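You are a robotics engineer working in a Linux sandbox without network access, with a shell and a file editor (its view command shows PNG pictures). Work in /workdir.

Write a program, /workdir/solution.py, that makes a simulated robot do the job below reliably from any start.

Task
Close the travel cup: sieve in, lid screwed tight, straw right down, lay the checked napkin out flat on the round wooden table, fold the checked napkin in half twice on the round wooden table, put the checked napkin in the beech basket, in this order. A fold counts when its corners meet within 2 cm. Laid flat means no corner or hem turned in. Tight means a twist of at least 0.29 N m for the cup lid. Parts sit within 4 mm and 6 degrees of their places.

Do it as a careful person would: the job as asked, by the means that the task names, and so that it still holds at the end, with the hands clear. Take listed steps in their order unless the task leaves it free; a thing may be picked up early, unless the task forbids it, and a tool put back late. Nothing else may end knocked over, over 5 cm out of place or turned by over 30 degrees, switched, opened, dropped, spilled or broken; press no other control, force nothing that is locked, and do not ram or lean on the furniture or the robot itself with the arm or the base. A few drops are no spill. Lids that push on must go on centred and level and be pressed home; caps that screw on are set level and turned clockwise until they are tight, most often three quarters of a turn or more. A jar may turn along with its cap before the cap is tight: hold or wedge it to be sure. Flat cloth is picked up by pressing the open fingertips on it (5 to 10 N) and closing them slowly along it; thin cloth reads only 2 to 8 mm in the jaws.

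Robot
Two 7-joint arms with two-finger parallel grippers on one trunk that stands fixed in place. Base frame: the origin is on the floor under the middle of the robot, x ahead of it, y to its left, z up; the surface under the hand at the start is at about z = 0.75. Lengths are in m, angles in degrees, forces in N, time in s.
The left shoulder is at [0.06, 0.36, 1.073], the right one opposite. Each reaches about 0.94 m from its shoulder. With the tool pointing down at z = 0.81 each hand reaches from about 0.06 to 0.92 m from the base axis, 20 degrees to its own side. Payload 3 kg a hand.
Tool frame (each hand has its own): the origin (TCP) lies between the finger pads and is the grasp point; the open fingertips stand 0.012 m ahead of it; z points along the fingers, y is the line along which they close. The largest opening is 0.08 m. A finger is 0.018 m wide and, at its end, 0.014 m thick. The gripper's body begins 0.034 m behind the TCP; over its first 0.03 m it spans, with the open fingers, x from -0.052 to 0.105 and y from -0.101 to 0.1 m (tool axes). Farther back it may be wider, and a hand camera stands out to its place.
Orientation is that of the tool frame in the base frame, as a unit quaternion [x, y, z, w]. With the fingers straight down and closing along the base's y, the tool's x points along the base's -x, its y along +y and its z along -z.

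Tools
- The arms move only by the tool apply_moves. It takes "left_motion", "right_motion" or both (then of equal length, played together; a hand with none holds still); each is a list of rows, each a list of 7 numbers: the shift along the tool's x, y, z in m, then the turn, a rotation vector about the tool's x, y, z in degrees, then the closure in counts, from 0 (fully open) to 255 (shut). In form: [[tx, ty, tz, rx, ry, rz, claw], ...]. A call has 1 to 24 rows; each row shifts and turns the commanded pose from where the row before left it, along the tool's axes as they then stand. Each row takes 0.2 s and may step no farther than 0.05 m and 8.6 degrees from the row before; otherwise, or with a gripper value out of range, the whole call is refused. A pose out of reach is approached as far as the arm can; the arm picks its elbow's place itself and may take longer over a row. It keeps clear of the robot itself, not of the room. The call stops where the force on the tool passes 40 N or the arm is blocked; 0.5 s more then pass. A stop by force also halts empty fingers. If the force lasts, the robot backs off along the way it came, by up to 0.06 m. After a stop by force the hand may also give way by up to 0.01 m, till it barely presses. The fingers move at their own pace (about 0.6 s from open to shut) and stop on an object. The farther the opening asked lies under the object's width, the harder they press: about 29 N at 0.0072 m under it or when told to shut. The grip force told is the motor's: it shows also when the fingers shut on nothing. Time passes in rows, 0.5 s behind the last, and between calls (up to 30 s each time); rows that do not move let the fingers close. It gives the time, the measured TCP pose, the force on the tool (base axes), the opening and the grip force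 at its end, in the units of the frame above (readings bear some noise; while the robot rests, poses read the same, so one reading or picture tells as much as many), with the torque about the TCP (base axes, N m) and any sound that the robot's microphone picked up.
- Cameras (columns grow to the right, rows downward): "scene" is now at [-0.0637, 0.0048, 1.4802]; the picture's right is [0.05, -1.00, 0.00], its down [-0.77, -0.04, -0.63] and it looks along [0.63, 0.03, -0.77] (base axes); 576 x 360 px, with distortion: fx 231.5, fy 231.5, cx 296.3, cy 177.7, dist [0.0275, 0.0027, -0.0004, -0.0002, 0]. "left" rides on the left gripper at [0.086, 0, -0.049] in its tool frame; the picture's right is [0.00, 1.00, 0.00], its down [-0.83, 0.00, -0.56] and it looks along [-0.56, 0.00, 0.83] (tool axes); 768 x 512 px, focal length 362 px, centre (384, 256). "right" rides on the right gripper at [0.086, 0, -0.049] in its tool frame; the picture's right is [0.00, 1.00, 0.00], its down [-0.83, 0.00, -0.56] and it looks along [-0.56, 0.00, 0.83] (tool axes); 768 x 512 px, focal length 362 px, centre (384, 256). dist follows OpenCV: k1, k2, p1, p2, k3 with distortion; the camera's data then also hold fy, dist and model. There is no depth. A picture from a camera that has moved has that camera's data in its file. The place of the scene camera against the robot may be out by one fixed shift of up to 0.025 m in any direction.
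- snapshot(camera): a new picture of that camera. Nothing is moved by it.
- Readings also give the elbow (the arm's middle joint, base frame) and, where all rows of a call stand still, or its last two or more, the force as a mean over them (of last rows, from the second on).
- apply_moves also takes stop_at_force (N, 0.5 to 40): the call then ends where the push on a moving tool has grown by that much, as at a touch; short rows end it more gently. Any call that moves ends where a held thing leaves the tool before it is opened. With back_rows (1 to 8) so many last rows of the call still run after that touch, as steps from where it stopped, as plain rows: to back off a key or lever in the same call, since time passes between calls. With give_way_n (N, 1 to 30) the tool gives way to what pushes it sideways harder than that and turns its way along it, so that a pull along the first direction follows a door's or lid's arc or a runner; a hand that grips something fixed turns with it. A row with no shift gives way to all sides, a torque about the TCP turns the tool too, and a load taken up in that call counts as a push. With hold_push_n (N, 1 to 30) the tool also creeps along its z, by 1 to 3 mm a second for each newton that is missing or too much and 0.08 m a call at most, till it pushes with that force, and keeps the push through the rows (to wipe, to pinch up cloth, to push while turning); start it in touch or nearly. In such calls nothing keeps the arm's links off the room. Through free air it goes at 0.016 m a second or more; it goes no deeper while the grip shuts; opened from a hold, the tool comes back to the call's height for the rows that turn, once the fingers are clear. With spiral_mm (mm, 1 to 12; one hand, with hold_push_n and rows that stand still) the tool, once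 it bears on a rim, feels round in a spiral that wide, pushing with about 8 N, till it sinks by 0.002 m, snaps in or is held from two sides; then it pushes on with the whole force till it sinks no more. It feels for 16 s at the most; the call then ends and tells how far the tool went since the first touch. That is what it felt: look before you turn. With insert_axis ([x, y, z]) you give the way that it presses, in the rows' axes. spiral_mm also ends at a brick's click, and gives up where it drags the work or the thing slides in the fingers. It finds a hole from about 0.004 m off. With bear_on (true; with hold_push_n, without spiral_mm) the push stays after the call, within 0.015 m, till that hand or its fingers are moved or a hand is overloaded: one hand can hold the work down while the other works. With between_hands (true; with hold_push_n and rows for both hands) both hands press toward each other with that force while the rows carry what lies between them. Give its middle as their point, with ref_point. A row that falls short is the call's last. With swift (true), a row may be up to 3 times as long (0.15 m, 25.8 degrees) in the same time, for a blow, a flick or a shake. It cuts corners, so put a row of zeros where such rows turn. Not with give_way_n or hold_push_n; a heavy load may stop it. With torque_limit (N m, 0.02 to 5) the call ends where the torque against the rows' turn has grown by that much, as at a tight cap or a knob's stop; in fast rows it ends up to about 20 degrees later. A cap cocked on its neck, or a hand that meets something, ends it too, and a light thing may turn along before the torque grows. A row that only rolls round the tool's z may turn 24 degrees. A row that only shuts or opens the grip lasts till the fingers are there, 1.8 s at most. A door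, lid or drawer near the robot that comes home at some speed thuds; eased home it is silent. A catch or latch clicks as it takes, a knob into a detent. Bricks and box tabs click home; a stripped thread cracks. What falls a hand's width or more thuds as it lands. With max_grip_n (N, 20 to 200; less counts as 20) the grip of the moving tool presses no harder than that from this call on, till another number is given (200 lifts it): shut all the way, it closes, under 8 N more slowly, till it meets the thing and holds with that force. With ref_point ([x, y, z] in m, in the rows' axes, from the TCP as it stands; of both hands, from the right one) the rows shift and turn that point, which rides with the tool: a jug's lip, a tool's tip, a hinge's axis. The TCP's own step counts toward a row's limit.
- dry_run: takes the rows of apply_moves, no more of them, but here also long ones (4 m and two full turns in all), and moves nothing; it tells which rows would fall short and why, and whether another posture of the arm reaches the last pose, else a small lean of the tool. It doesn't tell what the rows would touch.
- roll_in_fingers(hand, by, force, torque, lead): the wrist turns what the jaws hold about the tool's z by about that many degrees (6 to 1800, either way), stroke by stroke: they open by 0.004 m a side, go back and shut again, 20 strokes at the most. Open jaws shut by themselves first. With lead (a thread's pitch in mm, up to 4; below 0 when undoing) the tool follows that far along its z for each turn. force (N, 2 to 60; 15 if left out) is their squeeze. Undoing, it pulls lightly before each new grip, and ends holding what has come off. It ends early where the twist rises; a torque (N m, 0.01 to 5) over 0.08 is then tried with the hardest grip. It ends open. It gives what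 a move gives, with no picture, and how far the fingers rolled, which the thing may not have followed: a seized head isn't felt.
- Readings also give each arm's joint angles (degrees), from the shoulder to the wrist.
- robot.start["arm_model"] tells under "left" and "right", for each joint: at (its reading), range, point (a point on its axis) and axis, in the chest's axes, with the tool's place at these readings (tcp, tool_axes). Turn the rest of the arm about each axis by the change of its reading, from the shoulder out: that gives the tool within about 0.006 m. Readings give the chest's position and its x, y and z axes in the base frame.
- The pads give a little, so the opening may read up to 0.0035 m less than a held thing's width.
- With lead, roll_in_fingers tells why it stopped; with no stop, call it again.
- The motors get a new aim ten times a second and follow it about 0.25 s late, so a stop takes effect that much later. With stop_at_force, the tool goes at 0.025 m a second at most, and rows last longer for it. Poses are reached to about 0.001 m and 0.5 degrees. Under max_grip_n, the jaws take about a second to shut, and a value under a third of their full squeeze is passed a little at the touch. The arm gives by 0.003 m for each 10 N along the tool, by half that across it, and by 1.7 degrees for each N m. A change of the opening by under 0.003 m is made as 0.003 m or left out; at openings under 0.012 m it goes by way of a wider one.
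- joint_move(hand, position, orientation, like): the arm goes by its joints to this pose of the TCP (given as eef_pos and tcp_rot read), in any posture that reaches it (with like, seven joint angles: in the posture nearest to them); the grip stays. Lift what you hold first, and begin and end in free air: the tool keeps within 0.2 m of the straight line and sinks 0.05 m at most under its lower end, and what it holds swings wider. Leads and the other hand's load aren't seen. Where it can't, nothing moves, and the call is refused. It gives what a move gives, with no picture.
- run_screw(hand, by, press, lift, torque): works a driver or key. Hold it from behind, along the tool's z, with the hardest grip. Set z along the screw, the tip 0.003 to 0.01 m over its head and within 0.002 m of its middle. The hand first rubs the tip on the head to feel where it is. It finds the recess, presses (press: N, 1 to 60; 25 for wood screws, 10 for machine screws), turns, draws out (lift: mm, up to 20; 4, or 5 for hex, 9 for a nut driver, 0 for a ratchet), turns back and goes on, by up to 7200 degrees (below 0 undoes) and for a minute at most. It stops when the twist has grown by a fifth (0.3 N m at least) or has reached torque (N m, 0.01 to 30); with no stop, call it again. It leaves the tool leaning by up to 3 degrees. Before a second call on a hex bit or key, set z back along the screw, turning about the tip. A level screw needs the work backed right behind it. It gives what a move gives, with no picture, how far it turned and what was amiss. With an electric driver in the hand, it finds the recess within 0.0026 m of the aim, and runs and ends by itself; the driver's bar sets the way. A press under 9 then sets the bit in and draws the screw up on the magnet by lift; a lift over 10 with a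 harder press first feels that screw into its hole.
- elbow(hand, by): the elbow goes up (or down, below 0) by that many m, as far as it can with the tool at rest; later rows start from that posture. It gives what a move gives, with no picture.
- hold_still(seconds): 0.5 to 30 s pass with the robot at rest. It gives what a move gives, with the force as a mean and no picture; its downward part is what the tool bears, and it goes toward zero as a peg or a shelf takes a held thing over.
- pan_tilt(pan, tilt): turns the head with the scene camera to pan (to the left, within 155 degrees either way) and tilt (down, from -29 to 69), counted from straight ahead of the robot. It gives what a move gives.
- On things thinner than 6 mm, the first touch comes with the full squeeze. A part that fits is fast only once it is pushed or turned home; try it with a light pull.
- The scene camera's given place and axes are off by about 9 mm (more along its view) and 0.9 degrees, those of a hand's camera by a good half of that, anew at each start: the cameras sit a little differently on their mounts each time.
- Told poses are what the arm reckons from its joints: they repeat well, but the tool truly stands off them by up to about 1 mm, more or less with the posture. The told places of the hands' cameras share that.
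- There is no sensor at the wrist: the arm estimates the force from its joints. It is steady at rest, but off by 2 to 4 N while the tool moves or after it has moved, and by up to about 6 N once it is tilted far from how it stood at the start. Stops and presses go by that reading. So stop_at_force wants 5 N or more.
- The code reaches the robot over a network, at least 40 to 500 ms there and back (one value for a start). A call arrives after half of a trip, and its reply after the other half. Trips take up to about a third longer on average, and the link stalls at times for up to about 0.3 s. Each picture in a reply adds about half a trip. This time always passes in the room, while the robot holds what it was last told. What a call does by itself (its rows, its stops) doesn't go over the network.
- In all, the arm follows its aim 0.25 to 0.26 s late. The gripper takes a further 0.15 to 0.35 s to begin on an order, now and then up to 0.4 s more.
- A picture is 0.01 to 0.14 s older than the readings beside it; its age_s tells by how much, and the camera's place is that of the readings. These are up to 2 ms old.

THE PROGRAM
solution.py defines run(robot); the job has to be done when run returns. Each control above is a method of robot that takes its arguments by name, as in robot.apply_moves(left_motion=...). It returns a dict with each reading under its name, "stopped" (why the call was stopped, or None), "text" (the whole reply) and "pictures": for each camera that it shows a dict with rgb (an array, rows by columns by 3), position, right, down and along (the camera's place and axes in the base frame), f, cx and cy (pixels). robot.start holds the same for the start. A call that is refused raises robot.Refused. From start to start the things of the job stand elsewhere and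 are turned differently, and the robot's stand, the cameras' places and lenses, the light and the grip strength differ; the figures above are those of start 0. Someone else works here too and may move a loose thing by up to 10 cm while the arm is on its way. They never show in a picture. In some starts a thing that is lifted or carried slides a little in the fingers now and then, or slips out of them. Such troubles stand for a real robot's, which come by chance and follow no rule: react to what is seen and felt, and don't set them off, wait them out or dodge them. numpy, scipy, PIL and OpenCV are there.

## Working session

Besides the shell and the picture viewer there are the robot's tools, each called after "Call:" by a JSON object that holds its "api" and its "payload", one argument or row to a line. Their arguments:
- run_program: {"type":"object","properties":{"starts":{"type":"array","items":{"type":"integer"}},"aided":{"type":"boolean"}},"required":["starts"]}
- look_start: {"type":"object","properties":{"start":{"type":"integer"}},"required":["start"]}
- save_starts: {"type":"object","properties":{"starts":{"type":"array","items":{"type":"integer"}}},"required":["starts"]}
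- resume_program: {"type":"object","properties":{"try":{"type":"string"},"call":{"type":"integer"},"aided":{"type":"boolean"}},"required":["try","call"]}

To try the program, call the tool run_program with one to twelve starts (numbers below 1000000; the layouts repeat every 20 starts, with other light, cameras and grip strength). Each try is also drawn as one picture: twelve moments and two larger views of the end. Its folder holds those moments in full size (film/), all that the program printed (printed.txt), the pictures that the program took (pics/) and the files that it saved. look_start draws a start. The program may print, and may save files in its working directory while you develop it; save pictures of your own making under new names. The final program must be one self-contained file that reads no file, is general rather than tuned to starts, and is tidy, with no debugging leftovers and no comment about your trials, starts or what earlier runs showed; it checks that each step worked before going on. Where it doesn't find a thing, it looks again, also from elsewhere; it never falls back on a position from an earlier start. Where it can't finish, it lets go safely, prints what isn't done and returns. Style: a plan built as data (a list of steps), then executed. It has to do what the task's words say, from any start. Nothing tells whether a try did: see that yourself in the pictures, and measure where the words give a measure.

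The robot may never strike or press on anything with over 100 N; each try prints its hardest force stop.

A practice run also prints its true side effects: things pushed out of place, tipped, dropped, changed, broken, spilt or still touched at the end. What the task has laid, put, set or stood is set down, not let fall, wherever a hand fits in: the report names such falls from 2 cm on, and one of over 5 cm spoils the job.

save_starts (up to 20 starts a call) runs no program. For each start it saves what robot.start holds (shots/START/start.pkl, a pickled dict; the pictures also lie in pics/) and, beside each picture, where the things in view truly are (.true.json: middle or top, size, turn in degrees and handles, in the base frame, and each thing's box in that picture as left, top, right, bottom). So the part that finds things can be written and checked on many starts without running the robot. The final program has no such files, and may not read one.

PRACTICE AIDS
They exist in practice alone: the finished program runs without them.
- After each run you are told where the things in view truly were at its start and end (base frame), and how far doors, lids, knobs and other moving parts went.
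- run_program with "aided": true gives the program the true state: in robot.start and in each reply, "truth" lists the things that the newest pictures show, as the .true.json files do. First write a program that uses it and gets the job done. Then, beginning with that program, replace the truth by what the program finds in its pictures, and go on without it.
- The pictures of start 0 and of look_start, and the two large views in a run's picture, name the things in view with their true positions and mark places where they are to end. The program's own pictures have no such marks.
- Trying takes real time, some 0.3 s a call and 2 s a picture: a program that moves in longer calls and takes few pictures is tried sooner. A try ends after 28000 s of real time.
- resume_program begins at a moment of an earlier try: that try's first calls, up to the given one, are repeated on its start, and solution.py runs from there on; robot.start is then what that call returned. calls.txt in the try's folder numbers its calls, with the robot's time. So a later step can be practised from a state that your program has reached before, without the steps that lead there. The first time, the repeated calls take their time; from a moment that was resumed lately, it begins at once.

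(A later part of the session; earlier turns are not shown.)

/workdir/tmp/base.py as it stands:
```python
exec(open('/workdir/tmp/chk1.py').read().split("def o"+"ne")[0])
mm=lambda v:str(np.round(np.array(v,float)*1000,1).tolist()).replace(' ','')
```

```bash
cd /workdir; sed -n 360,700p src/h_cloth.py; cat src/y_plan.py
```

```text
                   for hand, pose in side_by_side(*key, HALF - self.PINCH_INSET).items()} for key in curve]
        pitches = np.array([pose["lean"] @ unit(azimuth) for stage in stages for pose in stage.values()])
        strip = placed(square_outline(HALF, NAPKIN), np.r_[end + 0.055 * unit(azimuth), 0, 0, azimuth])
        gap = min(*self.margins(stages, obstacles), self.scene.free(strip, 0.015).min())
        return (-min(gap, 0.008) + 0.01 * (abs(along) + abs(across))
                + 1e-4 * (abs(skew) + 0.5 * pitches.max() - 2 * min(pitches.min() + 8, 0)))

    def draw_within_reach(self):
        """Slide the flat napkin toward the robot as far as the hands need to get at its midline."""
        forward, obstacles, spots = unit(self.azimuth), self.scene.obstacles(), self.midline_spots(self.seen)

        def worth(back):
            stage = {hand: dict(spot, to=spot["to"] - back * forward) for hand, spot in spots.items()}
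            return min(0.003, *self.margins([stage], obstacles)) - back / 15

        back = max(np.arange(0, 0.1, 0.005), key=worth)
        if back:
            spot = self.seen.quad(self.azimuth)[2:].mean(0) + 0.03 * forward
            while min(spare_reach("right", dict(to=at(spot - back * forward, TOUCH), azimuth=180, lean=LEVEL)),
                      self.scene.free(spot - back * forward)) < 0.005:
                spot += 0.005 * forward
            self.slide(spot, self.azimuth + 180, OPEN, dict(by=-back * forward, rows=2))
            self.look()

    def pinch_midline(self):
        spots = self.midline_spots(self.seen)
        if length((spots["right"]["to"] - SHOULDER["right"])[:2]) < CRAMPED + 0.08:
            self.set_elbow(ELBOW_OUT)
        self.take_up(dict(reversed(spots.items())), lambda hand: [dict(jaws=0), dict(rows=2)], self.PINCH_PUSH)

    def fold_once(self):
        """Lift the napkin by its midline, so that both halves hang alike, and lay it down toward the robot."""
        arms, obstacles = self.arms, self.scene.obstacles()
        self.draw_within_reach()
        curve = self.tent_curve(*best_choice(lambda choice: self.tent_cost(*choice, obstacles),
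                                             [(-0.03, 0.06), (-0.03, 0.03), (-12, 12)]))
        self.pinch_midline()
        middle, start, half = self.between_hands()
        curve, half = [(*key, half - 0.0005) for key in curve], half - 0.0005
        forward = unit(curve[0][2])
        self.carry((middle, HELD, start, half), (middle, curve[0][1], start, half), curve[0], step=0.02, hinged=True)
        arms.each(HANDS, dict(rows=3))
        self.carry(*curve, step=0.015, hinged=True)
        arms.each(HANDS, dict(jaws=0.03, by=-0.013 * forward - 0.001 * UP, rows=3),
                  dict(by=-self.PINCH_SPAN / 3 * forward + 0.003 * UP, rows=2), dict(z=TABLE + 0.05), step=0.012)
        self.lift_off()
        self.fold_azimuth, self.scene.napkin_place = curve[0][2] + 90, curve[-1][0] + HALF / 3 * forward

    def strip_hems(self):
        """How the layers meet at the two open corners of the napkin folded once."""
        napkin, white = self.look(self.scene.napkin_place, 0.35, 0.002), self.white
        _, far, near, _ = napkin.quad(self.fold_azimuth)
        along = self.fold_azimuth = heading(far - near)
        self.loose_corner = far
        return (napkin.hems(far, (along + 90, along + 180), (white["far"], white["left"]))
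                + napkin.hems(near, (along + 90, along), (white["far"], not white["left"])))

    def is_strip(self):
        napkin = self.look(self.scene.napkin_place, 0.35, 0.002)
        return napkin.area < 0.62 * NAPKIN ** 2 and napkin.checks >= 40

    def strip_corners_meet(self):
        """Whether the top layer neither ends short nor, by the strip's size, hides the other."""
        short = max(hem.short for hem in self.strip_hems())
        far, right, near, _ = side_lengths(self.seen.quad(self.fold_azimuth))
        return short < 0.021 and abs(right - NAPKIN) < 0.022 and max(far, near) < HALF + 0.016

    # -- the second fold

    def fold_stages(self, near, azimuth, drag):
        """The hands' waypoints that matter when the strip's end at `near` is scooped, drawn back and carried over."""
        half, start, end = HALF / 2 + 0.005 - self.END_INSET, self.USUAL_FLAP - drag, NAPKIN - drag - self.SHORT_FLAP
        stages = [(-0.005, TOUCH, 0, 0, 0), (0.036, TOUCH, 0, 0, OPEN), (start, HELD, -8, 6, 0),
                  (start + self.CARRY, HELD + self.CARRY, 0, 6, 0), (end - 0.075, TOUCH + self.CARRY, 0, 6, 0),
                  (end, TOUCH, 6, 3, 0), (end + 0.02, TOUCH, 8, 3, 0.04), (end + 0.02, TOUCH + 0.05, 8, 3, 0.04)]
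        return [side_by_side(near + along * unit(azimuth), z, azimuth, half, pitch, splay, jaws=jaws)
                for along, z, pitch, splay, jaws in stages]

    def fold_cost(self, middle, azimuth, drag, obstacles):
        forward = unit(azimuth)
        strip = placed(square_outline(NAPKIN + 0.01, HALF + 0.005), np.r_[middle, 0, 0, azimuth])
        end = middle + (HALF / 2 - drag) * forward
        packet = placed(square_outline(HALF + 0.01, HALF + 0.01), np.r_[end, 0, 0, azimuth])
        stages = self.fold_stages(middle - HALF * forward, azimuth, drag)
        reach, room = self.margins(stages, obstacles)
        ease = 0.008 + 0.2 * (length((stages[0]["right"]["to"] - SHOULDER["right"])[:2]) - CRAMPED)
        gaps = np.minimum([self.scene.free(np.vstack([strip, packet])).min(), reach, room - 0.008, ease], 0.008)
        return -gaps.sum() + 0.025 * drag - 0.018 * middle[0] + 1e-4 * abs(azimuth - self.azimuth)

    def glide(self, outline, start, goal, grip_turn, overhang=0.02):
        """Slide the folded cloth past the things about; `start` and `goal` each give its middle and its azimuth."""
        way, turn = [], goal[1] - start[1]
        for share in np.linspace(0, 1, 10)[1:]:
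            straight = start[0] + share * (goal[0] - start[0])
            places = grid(straight, 0.06 * (share < 1), 0.004).reshape(-1, 3)
            turned = placed(outline, [0, 0, 0, 0, 0, start[1] + share * turn])
            gaps = self.scene.free(places[:, None] + turned, overhang).min(1)
            worth = np.minimum(gaps, 0.012) - 0.1 * length(places - straight)
            way.append(dict(to=places[worth.argmax(), :2], turn=turn / 9))
        self.slide(start[0], start[1] + grip_turn, OPEN, *way)

    def turn_strip(self, napkin):
        """Turn the strip end on to the robot and slide it to where both hands can fold it."""
        obstacles = self.scene.obstacles()
        obstacles = obstacles[length((obstacles - self.centre)[:, :2]) < 0.35]
        along, across, skew, _ = best_choice(
            lambda c: self.fold_cost(self.lane(c[0], c[1]), self.azimuth + c[2], c[3], obstacles),
            [(-0.04, 0.17), (-0.09, 0.09), (-12, 12), (0, 0.2)])
        start = (napkin.quad(self.fold_azimuth).mean(0), self.fold_azimuth)
        goal = self.scene.napkin_place, self.fold_azimuth = self.lane(along, across), self.azimuth + skew
        self.glide(square_outline(NAPKIN + 0.01, HALF + 0.005), start, goal, 270)

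    def fold_twice(self):
        """Take the strip's near end by both corners and lay it on the far end."""
        self.turn_strip(self.seen)
        self.take_end(self.look())
        grips = self.lay_end(*self.carry_over())
        self.keep_left_clear()
        for share in (0.5, 0.96, 0):
            self.unroll((1 - share) * grips["right"] + share * grips["left"])

    def take_end(self, napkin):
        """Scoop up the strip's near end and draw it back as far as the fold needs."""
        far_left, far_right, near_right, near_left = quad = napkin.quad(self.fold_azimuth)
        azimuth = self.fold_azimuth = heading(far_left + far_right - near_left - near_right)
        forward, left, obstacles = unit(azimuth), unit(azimuth + 90), self.scene.obstacles()
        drag = min(np.arange(0, 0.2, 0.004), key=lambda drag: self.fold_cost(quad.mean(0), azimuth, drag, obstacles))
        hems = {}
        for hand, corner in (("right", near_right), ("left", near_left)):
            outward = SIDE[hand] * left
            side = napkin.edge(corner + 0.04 * (forward - outward), outward, 0.035)
            hems[hand] = napkin.edge(side - self.END_INSET * outward, -forward)
        self.set_elbow(ELBOW_OUT)
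        self.scoop(hems, forward, self.END_SPAN, self.END_PUSH, self.END_TILT, TOUCH + 0.001)
        middle, start, half = self.between_hands()
        self.arms.move(by_hand(side_by_side(middle - 0.3 * drag * forward, HELD, start, half - 0.0005, 0, 5),
                               side_by_side(middle - drag * forward, HELD, start, half - 0.0005, -6, 6)), step=0.015)
        self.scene.napkin_place, self.loose_corner = quad.mean(0) - drag * forward, far_right - drag * forward

    def see_far_corner(self):
        """Bring the strip's far right corner up to date from the right hand's camera."""
        self.check_grip()
        with suppress(Failed):
            napkin = self.napkin_in(self.scene.view("right"), 0.003, self.loose_corner)
            self.loose_corner = napkin.tip(self.loose_corner, unit(self.fold_azimuth - 45))

    def gathered(self, hand):
        """How much cloth the jaws have gathered, give or take whole checks, by the pattern ahead of them."""
        forward, inward = unit(self.fold_azimuth), unit(self.fold_azimuth - 90 * SIDE[hand])
        ahead = at(self.arms.place(hand), TABLE + 0.003) + 0.06 * forward - 0.008 * inward
        return -seam(self.scene.view(hand), ahead, forward, inward, not self.white["left"]) - 0.06

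    def over_far_end(self, flap, stagger, back, z, pitch, splay, **more):
        """Waypoints that far back from where the held end is to be pinned: a flap's length short of the far end.

        The left hand is ahead of the right one by the stagger. Both keep room for opening their jaws.
        """
        forward, left, obstacles = unit(self.fold_azimuth), unit(self.fold_azimuth + 90), self.scene.obstacles()
        half = np.sqrt(self.between_hands()[2] ** 2 - stagger ** 2 / 4)
        middle = self.loose_corner - (flap + back) * forward + (self.LAY_INSET + half) * left
        poses = side_by_side(middle, z, self.fold_azimuth, half, pitch, splay, **more)
        poses["left"]["to"] += stagger * forward
        for pose in list(poses.values()) * 10:
            if clearance(obstacles, dict(pose, to=pose["to"] + 0.02 * forward, jaws=0.04)) < 0.003:
                pose["to"] -= 0.003 * forward
        return poses

    def carry_over(self):
        """Carry the held end over the strip; returns the flap and the stagger that will make the two ends meet.

        A flap is the cloth that the jaws have gathered. What is left of the strip tells how many checks it holds.
        """
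        arms, (middle, yaw, half), azimuth = self.arms, self.between_hands(), self.fold_azimuth
        taut, gathered = {hand: at(arms.place(hand)) for hand in HANDS}, {hand: self.gathered(hand) for hand in HANDS}
        over, forward = partial(self.over_far_end, self.USUAL_FLAP, 0), unit(azimuth)
        arms.move(by_hand(side_by_side(middle + 0.01 * forward, HELD + 0.007, yaw, half, -6, 6),
                          side_by_side(middle + self.CARRY * forward, HELD + self.CARRY, yaw, half, 0, 6),
                          over(self.CARRY, TOUCH + self.CARRY, 0, 6), over(0.03, TOUCH + 0.035, 4, 4),
                          {hand: dict(rows=2) for hand in HANDS}), step=0.015)
        self.see_far_corner()
        start = taut["right"] - self.END_INSET * unit(azimuth + 90)
        missing = NAPKIN - length(at(self.loose_corner) - start)
        flap = 0.25 * missing + 0.75 * wrap(gathered["right"], missing, CHECK)
        # A corner that curls up seems farther from the camera than the cloth allows.
        sight = at(self.loose_corner - arms.place("right") - arms.axes("right") @ CAMERA_PLACE)
        self.loose_corner = self.loose_corner - max(flap - missing, 0) * sight / (sight @ forward)
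        self.fold_azimuth += np.clip(wrap(heading(self.loose_corner - start) - azimuth), -6, 6)
        longer = wrap(gathered["left"], max(0.058, flap - 0.012), CHECK) - flap
        stagger = (taut["left"] - taut["right"]) @ unit(self.fold_azimuth) - 2 * longer
        return flap + 0.001, np.clip(stagger, *self.STAGGERS) * (abs(longer) > 0.008)

    def lay_end(self, flap, stagger):
        """Pin the held end down, anew if the strip has shifted under it, and let go; returns where the hands were."""
        arms, forward, over = self.arms, unit(self.fold_azimuth), partial(self.over_far_end, flap, stagger)
        for _ in range(3):
            arms.move(by_hand(over(0.035, TOUCH + 0.038, 4, 4), over(0.001, TOUCH + 0.005, 4, 3),
                              over(0, TOUCH + 0.003, 4, 3, rows=2)), step=0.015)
            arms.press({hand: [dict(rows=4)] for hand in HANDS}, 6)
            self.see_far_corner()
            if length((over(0, TOUCH, 4, 3)["right"]["to"] - arms.place("right"))[:2]) < 0.0065:
                break
            arms.each(HANDS, dict(by=0.008 * UP))
        grips = {hand: arms.place(hand) for hand in HANDS}
        opening = [dict(jaws=0.04, by=0.019 * forward + 0.001 * UP, rows=4), dict(rows=2)]
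        arms.press({hand: opening for hand in HANDS}, 6)
        arms.each(HANDS, dict(z=TOUCH + 0.009, rows=2), dict(z=TOUCH + 0.06), step=0.015)
        self.lift_off()
        return grips

    def unroll(self, place):
        """Lay the gathered hem out: one finger pins the cloth while the other strokes on, and so up to the hem."""
        arms, azimuth, forward = self.arms, self.fold_azimuth, unit(self.fold_azimuth)
        hem = np.clip((self.loose_corner - place) @ forward - 0.008, 0.035, 0.076)

        def stance(z, behind, ahead, pitch, rows=1):
            """The waypoint with the two fingers that far ahead of the place, and leaning forward by the pitch."""
            slope, jaws = np.sin(np.radians(pitch)), ahead - behind
            shift = (behind + jaws / 2 - 0.012 * slope) * forward + (jaws / 2 + 0.01) * abs(slope) * UP
            return dict(to=at(place, z) + shift, azimuth=azimuth - 90, lean=pitch * forward, jaws=jaws, rows=rows)

        start = (-0.05, -0.046, 0.8)
        stroke = [(-0.05, -0.015, 0.8, 4), (-0.05, 0.03, 10, 6), (-0.05, 0.03, 10), (-0.05, 0.03, 0, 3)]
        step = [(-0.05, 0.03, -5, 2), (0, 0.03, -8, 5), (0, 0.03, -8), (0, 0.03, 0.8, 2)]
        iron = [(0, hem, 0.8, 4), (0, hem, -1, 2), (0, hem, -1, 3)]
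        self.land({"right": stance(TOUCH + 0.003, *start)}, self.STROKE_PUSH)
        z = arms.aim["right"][2] - stance(0, *start)["to"][2]
        arms.press({"right": [stance(z, *key) for key in stroke + step + iron]}, self.STROKE_PUSH)
        arms.feel({"right": [dict(by=0.01 * UP)]})
        arms.rise(["right"], TOUCH + 0.06)

    def packet(self):
        """Look down on the napkin folded twice; returns its quad, with its own four corners at the second place."""
        napkin = self.look(self.loose_corner + 0.1 * unit(self.fold_azimuth + 135), 0.36, 0.005)
        quad = napkin.quad(self.fold_azimuth)
        self.loose_corner, self.fold_azimuth = quad[1], heading(quad[3] - quad[1]) - 135
        return quad

    def packet_hems(self):
        """How the layers meet at the loose corners of the napkin folded twice."""
        tip, white = self.packet()[1], (not self.white["left"], not self.white["far"])
        return self.seen.hems(tip, (self.fold_azimuth + 180, self.fold_azimuth + 90), white)

    def is_packet(self):
        return side_lengths(self.packet()).max() < HALF + 0.04 and self.seen.checks >= 20

    def packet_corners_meet(self):
        """Whether the top layer neither ends short nor, by the packet's size, hides the others."""
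        along, across = (hem.short for hem in self.packet_hems())
        sides = side_lengths(self.seen.quad(self.fold_azimuth)) - HALF
        return np.hypot(max(along, sides[1] + sides[3] - 0.007), max(across, sides[0] - 0.002)) < 0.022

    # -- into the basket

    def stow(self):
        """Take the packet by its four corners together and lay it along a diagonal of the basket."""
        if self.floor != TABLE:
            raise Failed("the napkin lies askew in the basket")
        self.find_basket()
        edge, inward = self.slide_to_edge(self.packet())
        self.take_at_edge(edge, inward)
        self.lay_in_basket(inward)

    def find_basket(self):
        scene = self.scene
        sight = looking_at(scene.place("basket"), 0.36, self.azimuth + 180, 24, 10)
        if not scene.refind([scene.view_from("right", sight)], "basket"):
            raise Failed("the basket is not to be seen")

    def under_edge(self, edge, inward, out, height, jaws=OPEN, **more):
        """The waypoint with the right hand's lower fingertip that far outside the table's edge and above it."""
        pose = dict(azimuth=inward + 90, lean=self.EDGE_LEAN * unit(inward), jaws=jaws, **more)
        tip = edge - out * unit(inward) + height * UP
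        return dict(pose, to=tip + tool_axes(pose["azimuth"], pose["lean"]) @ (0, jaws / 2, -0.012))

    def slide_to_edge(self, quad):
        """Slide the packet till its loose corners hang over the table's edge; returns that place and the way in."""
        table, square = self.scene.place("table"), square_outline(HALF + 0.008, HALF + 0.008)
        to_middle, toward = length(quad[1] - quad.mean(0)), heading(SHOULDER["right"] - table)

        def layout(bearing, skew):
            edge, inward = table + TABLE_RADIUS * unit(bearing), bearing - 180 + skew
            return edge, inward, edge + (to_middle - self.OVERHANG) * unit(inward)

        def cost(choice):
            edge, inward, middle = layout(*choice)
            room = self.scene.free(placed(square, np.r_[middle, 0, 0, inward - 135]), 0.08).min()
            reach = spare_reach("right", self.under_edge(edge, inward, 0.045, 0))
            return -min(room, 0.012) - 0.15 * min(reach, 0.08) + 5e-5 * abs(choice[1])

        edge, inward, middle = layout(*best_choice(cost, [(toward % 360 + 5, toward % 360 + 45), (-10, 18)]))
        start, goal = (quad.mean(0), self.fold_azimuth), (middle, wrap(inward - 135, self.fold_azimuth - 90))
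        self.glide(square, start, goal, 225, 0.08)
        self.scene.napkin_place, self.fold_azimuth = goal
        self.loose_corner = middle - to_middle * unit(inward)
        return edge, inward

    def take_at_edge(self, edge, inward):
        """Hook the lower finger under the hanging corners, raise them and shut the jaws on them."""
        arms, at_edge = self.arms, partial(self.under_edge, edge, inward)
        self.scene.travel("right", dict(to=edge + 0.2 * UP + 0.05 * unit(inward), azimuth=inward + 90, jaws=OPEN))
        arms.swing("right", ELBOW_IN, at_edge(0.03, 0.11))
        arms.go("right", at_edge(0.045, 0.05), at_edge(0.048, -0.052), dict(rows=1))
        arms.feel({"right": [at_edge(0.007, -0.052)]}, stop_at_force=6)
        arms.go("right", at_edge(0.008, -0.03), at_edge(0.01, -0.012), at_edge(self.EDGE_GAP, 0.002), dict(rows=1),
                step=0.008)
        arms.go("right", at_edge(self.EDGE_GAP, 0.002, 0.013, rows=10), at_edge(self.EDGE_GAP, 0.002, 0), dict(rows=2),
                max_grip_n=200)
        arms.go("right", dict(by=0.04 * UP + 0.005 * unit(inward)), step=0.015)
        self.check_grip(["right"])

    def lay_in_basket(self, inward):
        arms, basket, flap = self.arms, self.scene.place("basket"), self.OVERHANG - self.EDGE_GAP
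        hang = HALF * np.sqrt(2) - flap + 0.004
        top, near = TOUCH + hang, flap - 0.105

        def laying(azimuth):
            return [reaching("right", at(basket + along * unit(azimuth), z), azimuth + 90) for along, z in (
                (0.135, top + 0.055), (0.135, top), (near + 0.025, TABLE + 0.055), (near, TABLE + 0.035))]

        azimuth = wrap(self.scene.poses["basket"][5] + 45, inward, 90)
        arms.go("right", dict(by=0.5 * hang * unit(inward), z=top + 0.05, lean=LEVEL), dict(rows=3), step=0.02)
        way = laying(azimuth)
        arms.go("right", way[0], dict(rows=4), *way[1:], step=0.015, turn=5)
        self.check_grip(["right"])
        arms.go("right", dict(jaws=0.022, by=-0.009 * unit(azimuth), rows=5), dict(by=-0.022 * unit(azimuth), rows=4),
                dict(rows=1), dict(z=TABLE + 0.1))
        self.floor, self.scene.napkin_place = BASKET_FLOOR, basket
        self.loose_corner, self.fold_azimuth = basket - 0.12 * unit(azimuth), azimuth - 135

    def is_stowed(self):
        return self.is_packet() and self.scene.outside("basket", self.seen.outline).max() < -0.002

    def let_go(self):
        """Set down whatever cloth the hands hold, open them and raise them."""
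        arms = self.arms
        for hand in HANDS:
            if 0.0008 < arms.width(hand) < 0.02 and arms.aim[hand][2] > HELD + 0.03:
                arms.feel({hand: [dict(z=HELD + 0.03)]}, stop_at_force=10)
        arms.feel({hand: [dict(jaws=0.05), dict(rows=3), dict(z=max(arms.aim[hand][2], 0.88))] for hand in HANDS})


# ---------------------------------------------------------------- the plan

# A step that `spoils` may undo the one before it when it fails; the plan then goes back as far as is needed.
Step = namedtuple("Step", "name do check let_go tries spoils", defaults=(False,))


def make_plan(scene, cup, napkin):
    even_strip, even_packet = partial(napkin.even_out, napkin.strip_hems), partial(napkin.even_out, napkin.packet_hems)
    return [
        Step("find the things", scene.survey, scene.is_known, lambda: None, 3),
        Step("put the sieve in", partial(cup.seat, "sieve"), partial(cup.is_seated, "sieve"), cup.let_go, 6),
        Step("set the lid on", partial(cup.seat, "lid"), partial(cup.is_seated, "lid"), cup.let_go, 6),
        Step("screw the lid tight", cup.screw_lid, cup.is_lid_tight, cup.let_go, 5),
        Step("put the straw right down", cup.insert_straw, cup.is_straw_down, cup.let_go, 6),
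        Step("lay the napkin out flat", napkin.flatten, napkin.is_flat, napkin.let_go, 6),
        Step("fold the napkin once", napkin.fold_once, napkin.is_strip, napkin.let_go, 4, True),
        Step("even out the napkin's first fold", even_strip, napkin.strip_corners_meet, napkin.let_go, 2),
        Step("fold the napkin twice", napkin.fold_twice, napkin.is_packet, napkin.let_go, 3, True),
        Step("even out the napkin's second fold", even_packet, napkin.packet_corners_meet, napkin.let_go, 2),
        Step("put the napkin in the basket", napkin.stow, napkin.is_stowed, napkin.let_go, 3, True),
        Step("even out the stowed napkin", even_packet, napkin.packet_corners_meet, napkin.let_go, 2),
    ]


def execute(plan, troubles):
    """Work through the plan; returns the names of the steps that are not done."""
    def still_holds(step):
        with suppress(*troubles):
            return step.check()

    failures, index = Counter(), 0
    while index < len(plan):
        step = plan[index]
        try:
            step.do()
            if not step.check():
                raise Failed("it does not look right")
            index += 1
        except troubles as trouble:
            print(f"Could not {step.name}: {trouble}")
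            with suppress(*troubles):
                step.let_go()
            failures[step.name] += 1
            if failures[step.name] == step.tries:
                break
            while plan[index].spoils and not still_holds(plan[index - 1]):
                index -= 1
    return [step.name for step in plan[index:]]


def run(robot):
    arms = Arms(robot)
    scene = Scene(arms)
    undone = execute(make_plan(scene, CupWork(arms, scene), NapkinWork(arms, scene)), (Failed, robot.Refused))
    print("Not done: " + "; ".join(undone) if undone else "The job is done.")
```

```bash
cd /workdir; cat tmp/x47.py; cat src/z_practice.py; cat tools/build.sh; ls; ls runs | tail -20; cat src/f_scene.py
```

```text
def virtual(scene):
    ob=scene.obstacles
    def obstacles(*but):
        keep=dict(scene.poses); real=ob(*but)
        if 'cup' not in keep: return real
        for nm,z in(('sieve',.889),('lid',.893),('straw',.948)): scene.poses[nm]=np.r_[at(scene.place('cup'),z),0,0,0]
        both=np.vstack([ob(*but),real[real[:,2]>.9]]); scene.poses.update(keep); return both
    scene.obstacles=obstacles; scene.watch=lambda *a:None
def instrument(n,spy,arms):
    co,sf,ga,fl=n.carry_over,n.see_far_corner,n.gathered,n.is_flat
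    def gathered(h): g=ga(h); say(h[0],mm([wrap(g,.058,CHECK)])); return g
    def carry_over():
        az=n.fold_azimuth; r=co(); say('flap,stag',mm(r),'psi',round(n.fold_azimuth-az,1)); return r
    def see():
        sf(); f=unit(n.fold_azimuth); v=n.loose_corner-arms.place('right'); say('d',mm([v@f,v@np.cross(UP,f)]))
    def flat():
        ok=fl(); say('BL',mm([n.seen.bluntness(c) for c in n.seen.quad(n.azimuth)]),n.seen.checks); return ok
    n.carry_over,n.see_far_corner,n.gathered,n.is_flat=carry_over,see,gathered,flat
def tweak(plan,spy,arms,scene,cup,n,sid):
    instrument(n,spy,arms); return plan
SKIP=()
def run(robot): practise(robot,tweak,lenient=False,skip=SKIP)

# ================= practice only =================
import json, pickle, sys, traceback, builtins, time, os
IDS={0.5548: 0, 0.4359: 1, 0.5278: 2, 0.5493: 3, 0.6294: 4, 0.6533: 5, 0.5137: 6, 0.5022: 7, 0.591: 8, 0.509: 9, 0.5123: 10, 0.4705: 11, 0.6115: 12, 0.5555: 13, 0.5399: 14, 0.5135: 15, 0.5473: 16, 0.5563: 17, 0.5921: 18, 0.606: 19}
SHIFT={**dict.fromkeys((0,2,3,6,8,14,16),(0,0)),1:(.05,.1),7:(.05,.1),4:(0,.05),11:(0,.05),5:(.05,-.05),**dict.fromkeys((9,12,13,17,18,19),(.05,.05)),10:(-.1,.1),15:(.1,0)}
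def log(*a):
    with open('log.txt','a') as f: builtins.print(*a,file=f)
def say(*a): log('SAY',*a)
def mm(v): return str(np.round(np.array(v,float)*1000).astype(int).tolist()).replace(' ','')
def spread(T): return int(round(1000*max(np.linalg.norm(a-c) for a in T for c in T)))
def layout_of(start):
    ref={'basket':(.651,-.656),'tray':(.656,-.101),'cup':(.611,-.141)}
    for x in start.get('truth',[]):
        k=x['name'].split()[-1]
        if k in ref and 'centre' in x: return min(SHIFT,key=lambda i:np.hypot(*(np.array(x['centre'][:2])-ref[k]-SHIFT[i])))
    return 0
class Spy:
    def __init__(s,robot,sid,calls=0):
        s.r=robot; s.start=robot.start; s.Refused=robot.Refused; s.n=calls; s.O=np.r_[SHIFT[sid],0]; s.things={}; s.last=robot.start; s.T=None; s.cup=True
    def where(s):
        return '<'.join([f.name for f in traceback.extract_stack()[::-1] if f.name not in('where','call','snapshot','feel','follow','press','move','go','each','view','view_from','<dictcomp>','carry','do','check','execute','<listcomp>','<lambda>','run','practise','<module>')][:3])
    def snapshot(s,camera):
        r=s.r.snapshot(camera=camera); s.n+=1; w=s.where()
        for x in r.get('truth',[]): s.things[x['name'].split()[-1]]=x
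        x=next((x for x in r.get('truth',[]) if x['name']=='checked napkin'),None)
        if x: s.T=np.array(x['own_corners'])-s.O
        cupwork=[f"{k}{mm(np.array(y['centre'])-s.O)}"+(f"t{y['tilt']}" if y['tilt'] else '') for y in r.get('truth',[]) if (k:=y['name'].split()[-1]) in('cup','sieve','lid','straw')] if s.cup else []
        log(f'#{s.n} PIC {camera} {w}',*(cupwork if s.cup else (mm(s.T),x['lies_open'],x['top_z']) if x else ()))
        with open('snaps.jsonl','a') as f: f.write(json.dumps(dict(cam=camera,tag=w,call=s.n,truth=r.get('truth',[]),t=s.last['time'],pos=list(map(float,r['pictures'][camera]['position'])),**{k:s.last[k] for k in s.last if k.endswith(('eef_pos','tcp_rot','width'))}),default=lambda a:np.array(a).tolist())+'\n')
        return r
    def __getattr__(s,name):
        def call(**k):
            L=s.last=getattr(s.r,name)(**k); s.n+=1
            out=[f"{h[0]}{mm(L[h+'_eef_pos']-s.O)} F{np.round(L[h+'_force']).astype(int).tolist()} T{L[h+'_ft_torque'][2]} w{L[h+'_width']} g{L[h+'_grasp_force']:.0f} q{np.round(L[h+'_joint angles']).astype(int).tolist()}".replace(', ',',') for h in HANDS if h+'_motion' in k or k.get('hand')==h]
            extra=[l[:200] for l in L['text'].split('\n') if not l.startswith(('left_','right_','left joints','right joints','time','chest','head','truth','stop'))]
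            log(f"#{s.n} t{L['time']:.0f} {s.where()}",*out,(L['stopped'] or '').split('; the commanded')[0][:160],*extra)
            return L
        return call
def report(spy,name):
    T=spy.T; x=spy.things.get('napkin')
    if T is None: return
    if 'flat' in name: say('FLAT',x['lies_open'],mm(T.mean(0)[:2]))
    if 'once' in name or 'first' in name: say('F1',mm([(T[3]-T[0])[:2],(T[2]-T[1])[:2]]))
    if any(k in name for k in('twice','second','basket','stowed')): say('IN' if 'basket' in name or 'stowed' in name else 'F2',spread(T),mm(T-T[3])[1:-9],x['top_z'],mm(T[3][:2]))
def practise(robot,tweak=None,resume=None,lenient=True,skip=()):
    """tweak(plan,spy,arms,scene,cup,napkin,sid) -> plan; resume: state file"""
    global print
    st=pickle.load(open(resume,'rb')) if resume else None
    sid=st['sid'] if st else layout_of(robot.start)
    spy=Spy(robot,sid,st['n'] if st else 0); arms=Arms(spy); scene=Scene(arms); napkin=NapkinWork(arms,scene); cup=CupWork(arms,scene); print=say
    if st:
        arms.aim=st['aim']; scene.__dict__.update(st['scene']); napkin.__dict__.update(st['napkin']); cup.__dict__.update(st['cup'])
    plan=[s for s in make_plan(scene,cup,napkin) if not any(k in s.name for k in skip)]
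    if tweak: plan=tweak(plan,spy,arms,scene,cup,napkin,sid)
    keep=lambda o:{k:v for k,v in o.__dict__.items() if k not in('arms','scene','seen') and not k.isupper() and not callable(v)}
    def wrapped(step):
        cloth='napkin' in step.name; key=next((k for k in('sieve','tight','lid','straw','flat','once','twice','first','second','stowed','basket') if k in step.name),step.name.split()[0])
        def do():
            pickle.dump(dict(sid=sid,n=spy.n,aim=arms.aim,scene=keep(scene),napkin=keep(napkin),cup=keep(cup)),open(f"state_{key}_{spy.n}.pkl",'wb')); log('STEP',step.name,spy.n); spy.cup=not cloth
            try: step.do()
            except Failed: log(traceback.format_exc(-4)); raise
        def check():
            ok=step.check(); report(spy,step.name)
            if key in('first','second','stowed'): q=napkin.seen.quad(napkin.fold_azimuth); log('SIDES',mm(length(q-np.roll(q,-1,0))),napkin.seen.checks)
            if key=='tight': say('twist',round(cup.twist,2))
            if not ok and cloth and lenient: say('CHECK SAYS NO')
            return ok or (cloth and lenient)
        return step._replace(do=do,check=check,tries=(1 if cloth else 3) if lenient else step.tries)
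    hems=Napkin.hems
    def spied(self,*a):
        h=hems(self,*a); log('HEMS',mm([x.short for x in h]),round(float(self.top_corner(*a)[1]),2)); return h
    Napkin.hems=spied
    say(sid)
    for part in ([[s for s in plan if ('napkin' in s.name)==c] for c in(False,True)] if lenient else [plan]):
        try: say('undone',len(execute([wrapped(s) for s in part],(Failed,robot.Refused))),'t',round(spy.last['time'])); cup.park_left()
        except Exception as e: log(traceback.format_exc()); say('CRASH',repr(e)[:100])
#!/bin/bash
# build.sh [experiment file] : solution.py from src parts (+ practice wrapper and experiment)
cd /workdir
if [ -n "$1" ]; then cat src/[a-y]_*.py src/z_practice.py $1 > solution.py; else cat src/[a-y]_*.py > solution.py; fi
python3 -m py_compile solution.py && wc -l solution.py
__pycache__
pics
runs
shots
solution.py
src
start0
tmp
tools
050_start411
050_start413
050_start414
050_start415
050_start416
050_start425
051_start409
052_start413
053_start1000
053_start1001
053_start1004
053_start1005
053_start1007
053_start1009
053_start1010
053_start1012
053_start1013
053_start1015
053_start1017
053_start1018

# ---------------------------------------------------------------- the scene

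class Scene:
    """What the robot knows of the things on the table, and how it gets about between them and looks at them."""

    def __init__(self, arms):
        self.arms = arms
        self.mounts = {hand: np.zeros(6) for hand in HANDS}
        self.poses = {}
        self.in_cup = ["cup"]
        self.napkin_place = None

    def place(self, name):
        return self.poses[name][:3].copy()

    def view(self, hand):
        picture = self.arms.robot.snapshot(camera=hand)["pictures"][hand]
        return View(picture, self.mounts[hand], self.arms.bodies(hand)[-4:])

    def view_from(self, hand, waypoint):
        self.travel(hand, within_reach(hand, waypoint), dict(rows=2))
        return self.view(hand)

    def bodies(self):
        """The rigid things as convex bodies."""
        solids = {"cup": circles((0.031, 0.02), (0.028, -CUP_HEIGHT), count=18),
                  "sieve": circles((0.027, 0.0), (0.027, -SIEVE_HEIGHT), count=18),
                  "lid": circles((0.008, LID_HEIGHT - LID_SKIRT), (0.031, 0.0), (0.031, -LID_SKIRT), count=18),
                  "straw": circles((0.004, 0.0), (0.004, -STRAW_LENGTH), count=4),
                  "block": circles((0.018, 0.0), (0.018, -0.04), count=8),
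                  "tray": SHAPES["tray"].points * [1.01, 1.01, 1],
                  "basket": SHAPES["basket"].points * [1.015, 1.015, 1]}
        return {name: placed(solid, self.poses[name]) for name, solid in solids.items() if name in self.poses}

    def obstacles(self, *but):
        """Points spread over the rigid things, leaving out those named."""
        points = [np.array([[0.0, 0.0, -1.0]])]
        for name, body in self.bodies().items():
            if name in TURNS and name not in but:
                rim = body[body[:, 2] > body[:, 2].max() - 0.001]
                points.append(hull(rim, rim[:, :2], 80)[0])
            elif name not in but:
                ring = len(body) // (3 if name == "lid" else 2)
                levels = int(np.ptp(body[:, 2]) / 0.012) + 2
                top, bottom = body[-2 * ring:-ring], body[-ring:]
                points += [body, *np.linspace(top, bottom, levels), *np.linspace(top, top.mean(0), 3)]
        return np.vstack(points)

    def outside(self, name, points):
        """How far the points lie outside the rim of the tray or the basket, seen from above; below zero inside it."""
        pose, half = self.poses[name], SHAPES[name].points[:, :2].max(0)
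        beyond = np.abs((points - pose[:3]) @ np.stack([unit(pose[5]), unit(pose[5] + 90)], 1)) - half + 0.01
        return box_distance(beyond) - 0.01

    def free(self, points, overhang=0.0):
        """How far the points of the table's top lie from the tray, the basket and the table's edge."""
        edge = TABLE_RADIUS - 0.012 + overhang - length((points - self.place("table"))[..., :2])
        return np.min([edge, self.outside("tray", points), self.outside("basket", points)], 0)

    def travel(self, hand, waypoint, *then, **options):
        """Take an empty hand to a waypoint: up as far as the things in the way ask, across, and down."""
        arms = self.arms
        other = arms.bodies(HANDS[hand == "left"]).reshape(-1, 3)
        points, start = np.vstack([self.obstacles(), other]), arms.aim[hand]
        goal = arms.waypoint(arms.advanced(hand, start, waypoint))
        for height in (0.84, 0.90, 0.98, 1.05):
            way = [dict(z=max(start[2], height)), dict(goal, z=max(goal["to"][2], height))]
            lowest = min(way[0]["z"], way[1]["z"]) - 1e-6
            across = [aim for aim in arms.paths({hand: way}, 0.02, 5)[hand] if aim[2] > lowest]
            if min(clearance(points, arms.waypoint(aim)) for aim in across) > 0.02:
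                break
        arms.go(hand, *way, goal, *then, **options)

    def first_glance(self):
        """Rough places of the cup and the napkin from the head's camera."""
        for attempt, pan in enumerate((None, 0, -30, 30)):
            if attempt:
                self.arms.move({hand: [dict(PARK[hand], to=(0.4, 0.5 * SIDE[hand], 1.15))] for hand in HANDS})
                self.arms.state = self.arms.robot.pan_tilt(pan=pan, tilt=50)
            view = View(self.arms.robot.snapshot(camera="scene")["pictures"]["scene"])
            cup, napkin = blob(view, teal, 0.06, TABLE + 0.06), blob(view, green, 0.05, TABLE + 0.015)
            if cup is not None and napkin is not None:
                return cup, napkin
        raise Failed("the cup or the napkin is not to be seen")

    def calibrated_views(self, hand, sights):
        """Look from all these places and learn from the pictures how the hand's camera sits."""
        self.mounts[hand] = np.zeros(6)
        views = [self.view_from(hand, dict(sight, jaws=OPEN)) for sight in sights]
        pads = self.arms.place(hand) + PAD_PLACES @ self.arms.axes(hand).T
        self.mounts[hand], features = calibrate(views[::-1], pads)
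        if features < 100:
            raise Failed(f"the {hand} camera finds too little to go by")
        return [View(view.picture, self.mounts[hand], view.fingers) for view in views]

    def survey(self):
        cup, napkin = self.first_glance()
        cup, napkin, between = at(cup, TABLE + 0.05), at(napkin, TABLE), at(0.7 * cup + 0.3 * napkin, TABLE + 0.04)
        self.napkin_place, self.poses = napkin, {}
        self.travel("left", PARK["left"])
        views = self.calibrated_views("right", [
            looking_at(between, 0.32, 120), looking_at(cup, 0.31, 190, -15), looking_at(between, 0.36, 200, 20),
            looking_at(cup + 0.1 * UP, 0.30, 215), looking_at(cup, 0.32, 270), looking_at(between, 0.33, 345, -10),
            looking_at(napkin, 0.36, 300), looking_at(napkin + (0.05, -0.08, 0), 0.42, 180, 24)])
        self.travel("right", PARK["right"])
        self.calibrated_views("left", [
            looking_at(cup, 0.33, 170, 0), looking_at(cup, 0.31, 125, -25), looking_at(cup, 0.32, 90, -10),
            looking_at(cup, 0.38, 55, -15), looking_at(cup + (0, 0.06, 0), 0.33, 10, -5)])
        self.travel("left", PARK["left"])
        for name in STANDING:
            found = find(views, name, *((napkin, 0.5) if name in ("basket", "table") else (cup, 0.2)))
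            if found.support.max() >= 0.55:
                self.note(name, found.pose)

    def is_known(self):
        return all(name in self.poses for name in STANDING)

    def note(self, name, pose):
        """Record where a thing is, and with it whatever it holds or is held by."""
        self.poses[name] = pose
        if name in self.in_cup:
            for part in self.in_cup:
                self.poses[part][:2] = pose[:2]
        elif name == "straw":
            self.poses["block"] = np.r_[at(pose, TRAY_FLOOR + 0.04), 0, 0, 0]

    def refind(self, views, name, reach=0.12, needed=0.55):
        """Bring a thing's pose up to date; returns whether the views show it."""
        found = find(views, name, self.place(name), reach, self.place(name)[2])
        if found.support.min() >= needed:
            self.note(name, found.pose)
        return found.support.min() >= needed

    def watch(self, view, name):
        """Look for a thing anew if the view shows its place and it no longer stands there."""
        pose, shape = self.poses[name], SHAPES[name]
        if view.shows(view.pixels(placed(shape.points, pose))).mean() > 0.6:
            if fit([view], shape, pose, [0.001, 0.001, 0, 0, 0, 0.3], (3, 2)).support[0] < 0.4:
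                self.refind([view], name, needed=0.8)
```

```bash
cd /workdir; ls runs/053_start1009; sed -n 210,232p runs/053_start1009/calls.txt | cut -c1-400; cat runs/053_start1009/printed.txt; cat tmp/o2.py tmp/off.py tmp/o1.py tmp/pm.py; cat tmp/x49.py
```

```text
calls.txt
film
film.png
pics
printed.txt
solution.py
210 413.1 s apply_moves
211 417.8 s apply_moves
212 419.1 s apply_moves
213 421.5 s apply_moves
214 421.6 s snapshot
215 421.8 s snapshot
216 426.1 s apply_moves
217 426.2 s snapshot
218 428.6 s apply_moves
219 429.7 s apply_moves
220 429.8 s snapshot
221 431.8 s apply_moves
222 433.4 s apply_moves
223 435.8 s apply_moves
224 437.5 s apply_moves
225 442.1 s joint_move
226 443.4 s apply_moves
227 445.6 s apply_moves
228 450.1 s joint_move
229 454.6 s apply_moves
230 454.7 s snapshot
231 456.9 s apply_moves
232 457.1 s snapshot
Could not fold the napkin twice: the left hand fell short of its place
Could not even out the napkin's first fold: it does not look right
Could not even out the napkin's first fold: it does not look right
Not done: even out the napkin's first fold; fold the napkin twice; even out the napkin's second fold; put the napkin in the basket; even out the stowed napkin
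exec(open('/workdir/tmp/off.py').read())
d=sys.argv[1]; a,b=int(sys.argv[2]),int(sys.argv[3])
for f in sorted(glob.glob(f'/workdir/runs/{d}/pics/*.png')):
    n=int(f.split('/')[-1][:3])
    if a<=n<=b and 'scene' not in f:
        o,A=tool_of(load(f)); print(n,f[-9:-4],R(o),round(heading(A[:,0])),np.round(np.degrees(np.arcsin(A[:2,2]))).astype(int).tolist(),end=' | ')
"""offline helpers for clean runs: pictures by number, mount from the survey pictures"""
import os
exec(open('/workdir/tmp/base.py').read())
sys.path.insert(0,"/workdir/tools"); from vis import load
def pic(d,n): return load(glob.glob(f'/workdir/runs/{d}/pics/{n:03d}_*.png')[0])
def tool_of(p):
    c=np.stack([p['right'],p['down'],p['along']],1); t=np.radians(CAMERA_TILT)
    loc=np.stack([[0,1,0],[-np.cos(t),0,-np.sin(t)],[-np.sin(t),0,np.cos(t)]],1); A=c@loc.T
    return p['position']-A@CAMERA_PLACE,A
def mount_of(d,hand='right'):
    f=f'/workdir/tmp/mount_{d}_{hand}.npy'
    if os.path.exists(f): return np.load(f)
    fs=sorted(glob.glob(f'/workdir/runs/{d}/pics/*_{hand}.png'))[1:9 if hand=='right' else 6]; P=[load(x) for x in fs]
    o,A=tool_of(P[-1]); m,k=calibrate([View(p) for p in P][::-1],o+PAD_PLACES@A.T); np.save(f,m); return m
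def vw(d,n,jaws=.08):
    p=pic(d,n); hand='left' if glob.glob(f'/workdir/runs/{d}/pics/{n:03d}_left.png') else 'right'; o,A=tool_of(p)
    corners=[list(itertools.product(*box.reshape(3,2))) for box in hand_boxes(jaws)]
    return View(p,mount_of(d,hand),(o+np.array(corners)@A.T)[-4:])
exec(open('/workdir/tmp/off.py').read())
d='053_start1018'; print(mount_of(d)); ims=[]
for n in (100,118,137,155,172,185):
    v=vw(d,n); P=np.array([.661,-.091,SEATED['sieve']]); f=find([v],'sieve',P,.12,P[2]); t=trace([v],'sieve',f.pose[:3],1.5)
    print(n,mm(f.pose[:3]),f.support,mm(t.pose[:3]),t.pose[3:5],t.support)
    c=v.pixels(P).astype(int); im=cv2.resize(v.rgb[c[1]-65:c[1]+65,c[0]-65:c[0]+65,::-1],None,fx=4,fy=4,interpolation=cv2.INTER_CUBIC)
    for q in v.pixels(placed(SHAPES['sieve'].points,t.pose)): cv2.circle(im,tuple(((q-c+65.5)*4).astype(int).tolist()),1,(0,0,255),-1)
    ims.append(im)
for n in (52,57,61,66,68,71,73,75,78,80,94,113):
    v=vw(d,n,.045); o,A=tool_of(v.picture); t=trace([v],'sieve',o+GRIPS['sieve'].depth*UP,1.5); f=find([v],'cup',np.array([.661,-.091,0]),.15)
    print(n,mm(o),np.round(np.degrees(A[:2,2]),1),mm(t.pose[:3]-o),t.pose[3:5].round(1),t.support,'cup',mm(f.pose[:3]),f.support)
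cv2.imwrite('/workdir/tmp/m.png',np.vstack([np.hstack(ims[:3]),np.hstack(ims[3:])]))
import sys,glob,cv2,numpy as np
cols=int(sys.argv[1]); W=1560//cols; ims=[]
for a in sys.argv[2:]:
    d,ns=a.split(':')
    for n in ns.split(','):
        f=glob.glob(f'/workdir/runs/{d}/pics/{int(n):03d}_*.png')[0]; im=cv2.resize(cv2.imread(f),(W,W*2//3),interpolation=cv2.INTER_AREA); cv2.putText(im,d[-4:]+' '+f.split('/')[-1][:-4],(4,16),0,.55,(0,0,255),2); ims.append(im)
while len(ims)%cols: ims.append(ims[0]*0)
cv2.imwrite('/workdir/tmp/m.png',np.vstack([np.hstack(ims[i:i+cols]) for i in range(0,len(ims),cols)]))

def virtual(scene):
    ob=scene.obstacles
    def obstacles(*but):
        keep=dict(scene.poses); real=ob(*but)
        if 'cup' not in keep: return real
        for nm,z in(('sieve',.889),('lid',.893),('straw',.948)): scene.poses[nm]=np.r_[at(scene.place('cup'),z),0,0,0]
        both=np.vstack([ob(*but),real[real[:,2]>.9]]); scene.poses.update(keep); return both
    scene.obstacles=obstacles; scene.watch=lambda *a:None
def instrument(n,spy,arms):
    co,sf,ga,fl=n.carry_over,n.see_far_corner,n.gathered,n.is_flat
    def gathered(h): g=ga(h); say(h[0],mm([wrap(g,.058,CHECK)])); return g
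    def carry_over():
        az=n.fold_azimuth; r=co(); say('flap,stag',mm(r),'psi',round(n.fold_azimuth-az,1)); return r
    def see():
        sf(); f=unit(n.fold_azimuth); v=n.loose_corner-arms.place('right'); say('d',mm([v@f,v@np.cross(UP,f)]))
    def flat():
        ok=fl(); say('BL',mm([n.seen.bluntness(c) for c in n.seen.quad(n.azimuth)]),n.seen.checks); return ok
    n.carry_over,n.see_far_corner,n.gathered,n.is_flat=carry_over,see,gathered,flat
def tweak(plan,spy,arms,scene,cup,n,sid):
    instrument(n,spy,arms); spy.cup=False
    for h in HANDS: arms.aim[h]=arms.measured(h); arms.aim[h][6]=0 if arms.width(h)<.02 else .04
    n.elbow=ELBOW_OUT
    def finish(grips):
        n.keep_left_clear()
        for share in (0.5, 0.96, 0): n.unroll((1 - share) * grips["right"] + share * grips["left"])
    def locked():
        n.fold_azimuth=-2.5; n.loose_corner=np.array([.617,-.447,.753])+spy.O
        n.lift_off(); finish({'left':np.array([.579,-.293,.768])+spy.O,'right':np.array([.551,-.431,.771])+spy.O})
    def probe():
        n.fold_azimuth=2.1; n.loose_corner=np.array([.603,-.432,.753])+spy.O
        taut={h:arms.waypoint(arms.aim[h].copy()) for h in HANDS}; middle,start,half=n.between_hands()
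        for trial,(st,steep) in enumerate(((1,0),(0,0),(1,1))):
            flap,stagger=n.carry_over(); over=partial(n.over_far_end,flap,stagger*st); f=unit(n.fold_azimuth)
            spy.snapshot('left')
            way=[over(0.035, TOUCH + 0.038, 4, 4), over(0.001, TOUCH + (0.03 if steep else 0.005), 4, 3), over(0, TOUCH + 0.003, 4, 3, rows=2)]
            for w in way:
                arms.move(by_hand(w),step=.015); spy.snapshot('right'); say('T',trial,mm(spy.T[0]),mm(arms.place('right')-spy.O))
            spy.snapshot('left'); n.see_far_corner()
            arms.move(by_hand(over(0.035, TOUCH + 0.038, 4, 4),over(n.CARRY+.01, TOUCH + n.CARRY+.02, 0, 6),side_by_side(middle + n.CARRY * f, HELD + n.CARRY, start, half, 0, 6),side_by_side(middle + .01 * f, HELD + .007, start, half, -6, 6),taut),step=.015)
            n.loose_corner=np.array([.603,-.432,.753])+spy.O
        finish(n.lay_end(*n.carry_over()))
    return [s._replace(do=locked if arms.width('left')>.02 else probe) for s in plan if 'twice' in s.name]
SKIP=()
def run(robot):
    k='413/state_twice_209' if robot.start['left_width']>.02 else '409/state_twice_186'
    practise(robot,tweak,resume=f'/workdir/runs/050_start{k}.pkl',lenient=True,skip=SKIP)
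```

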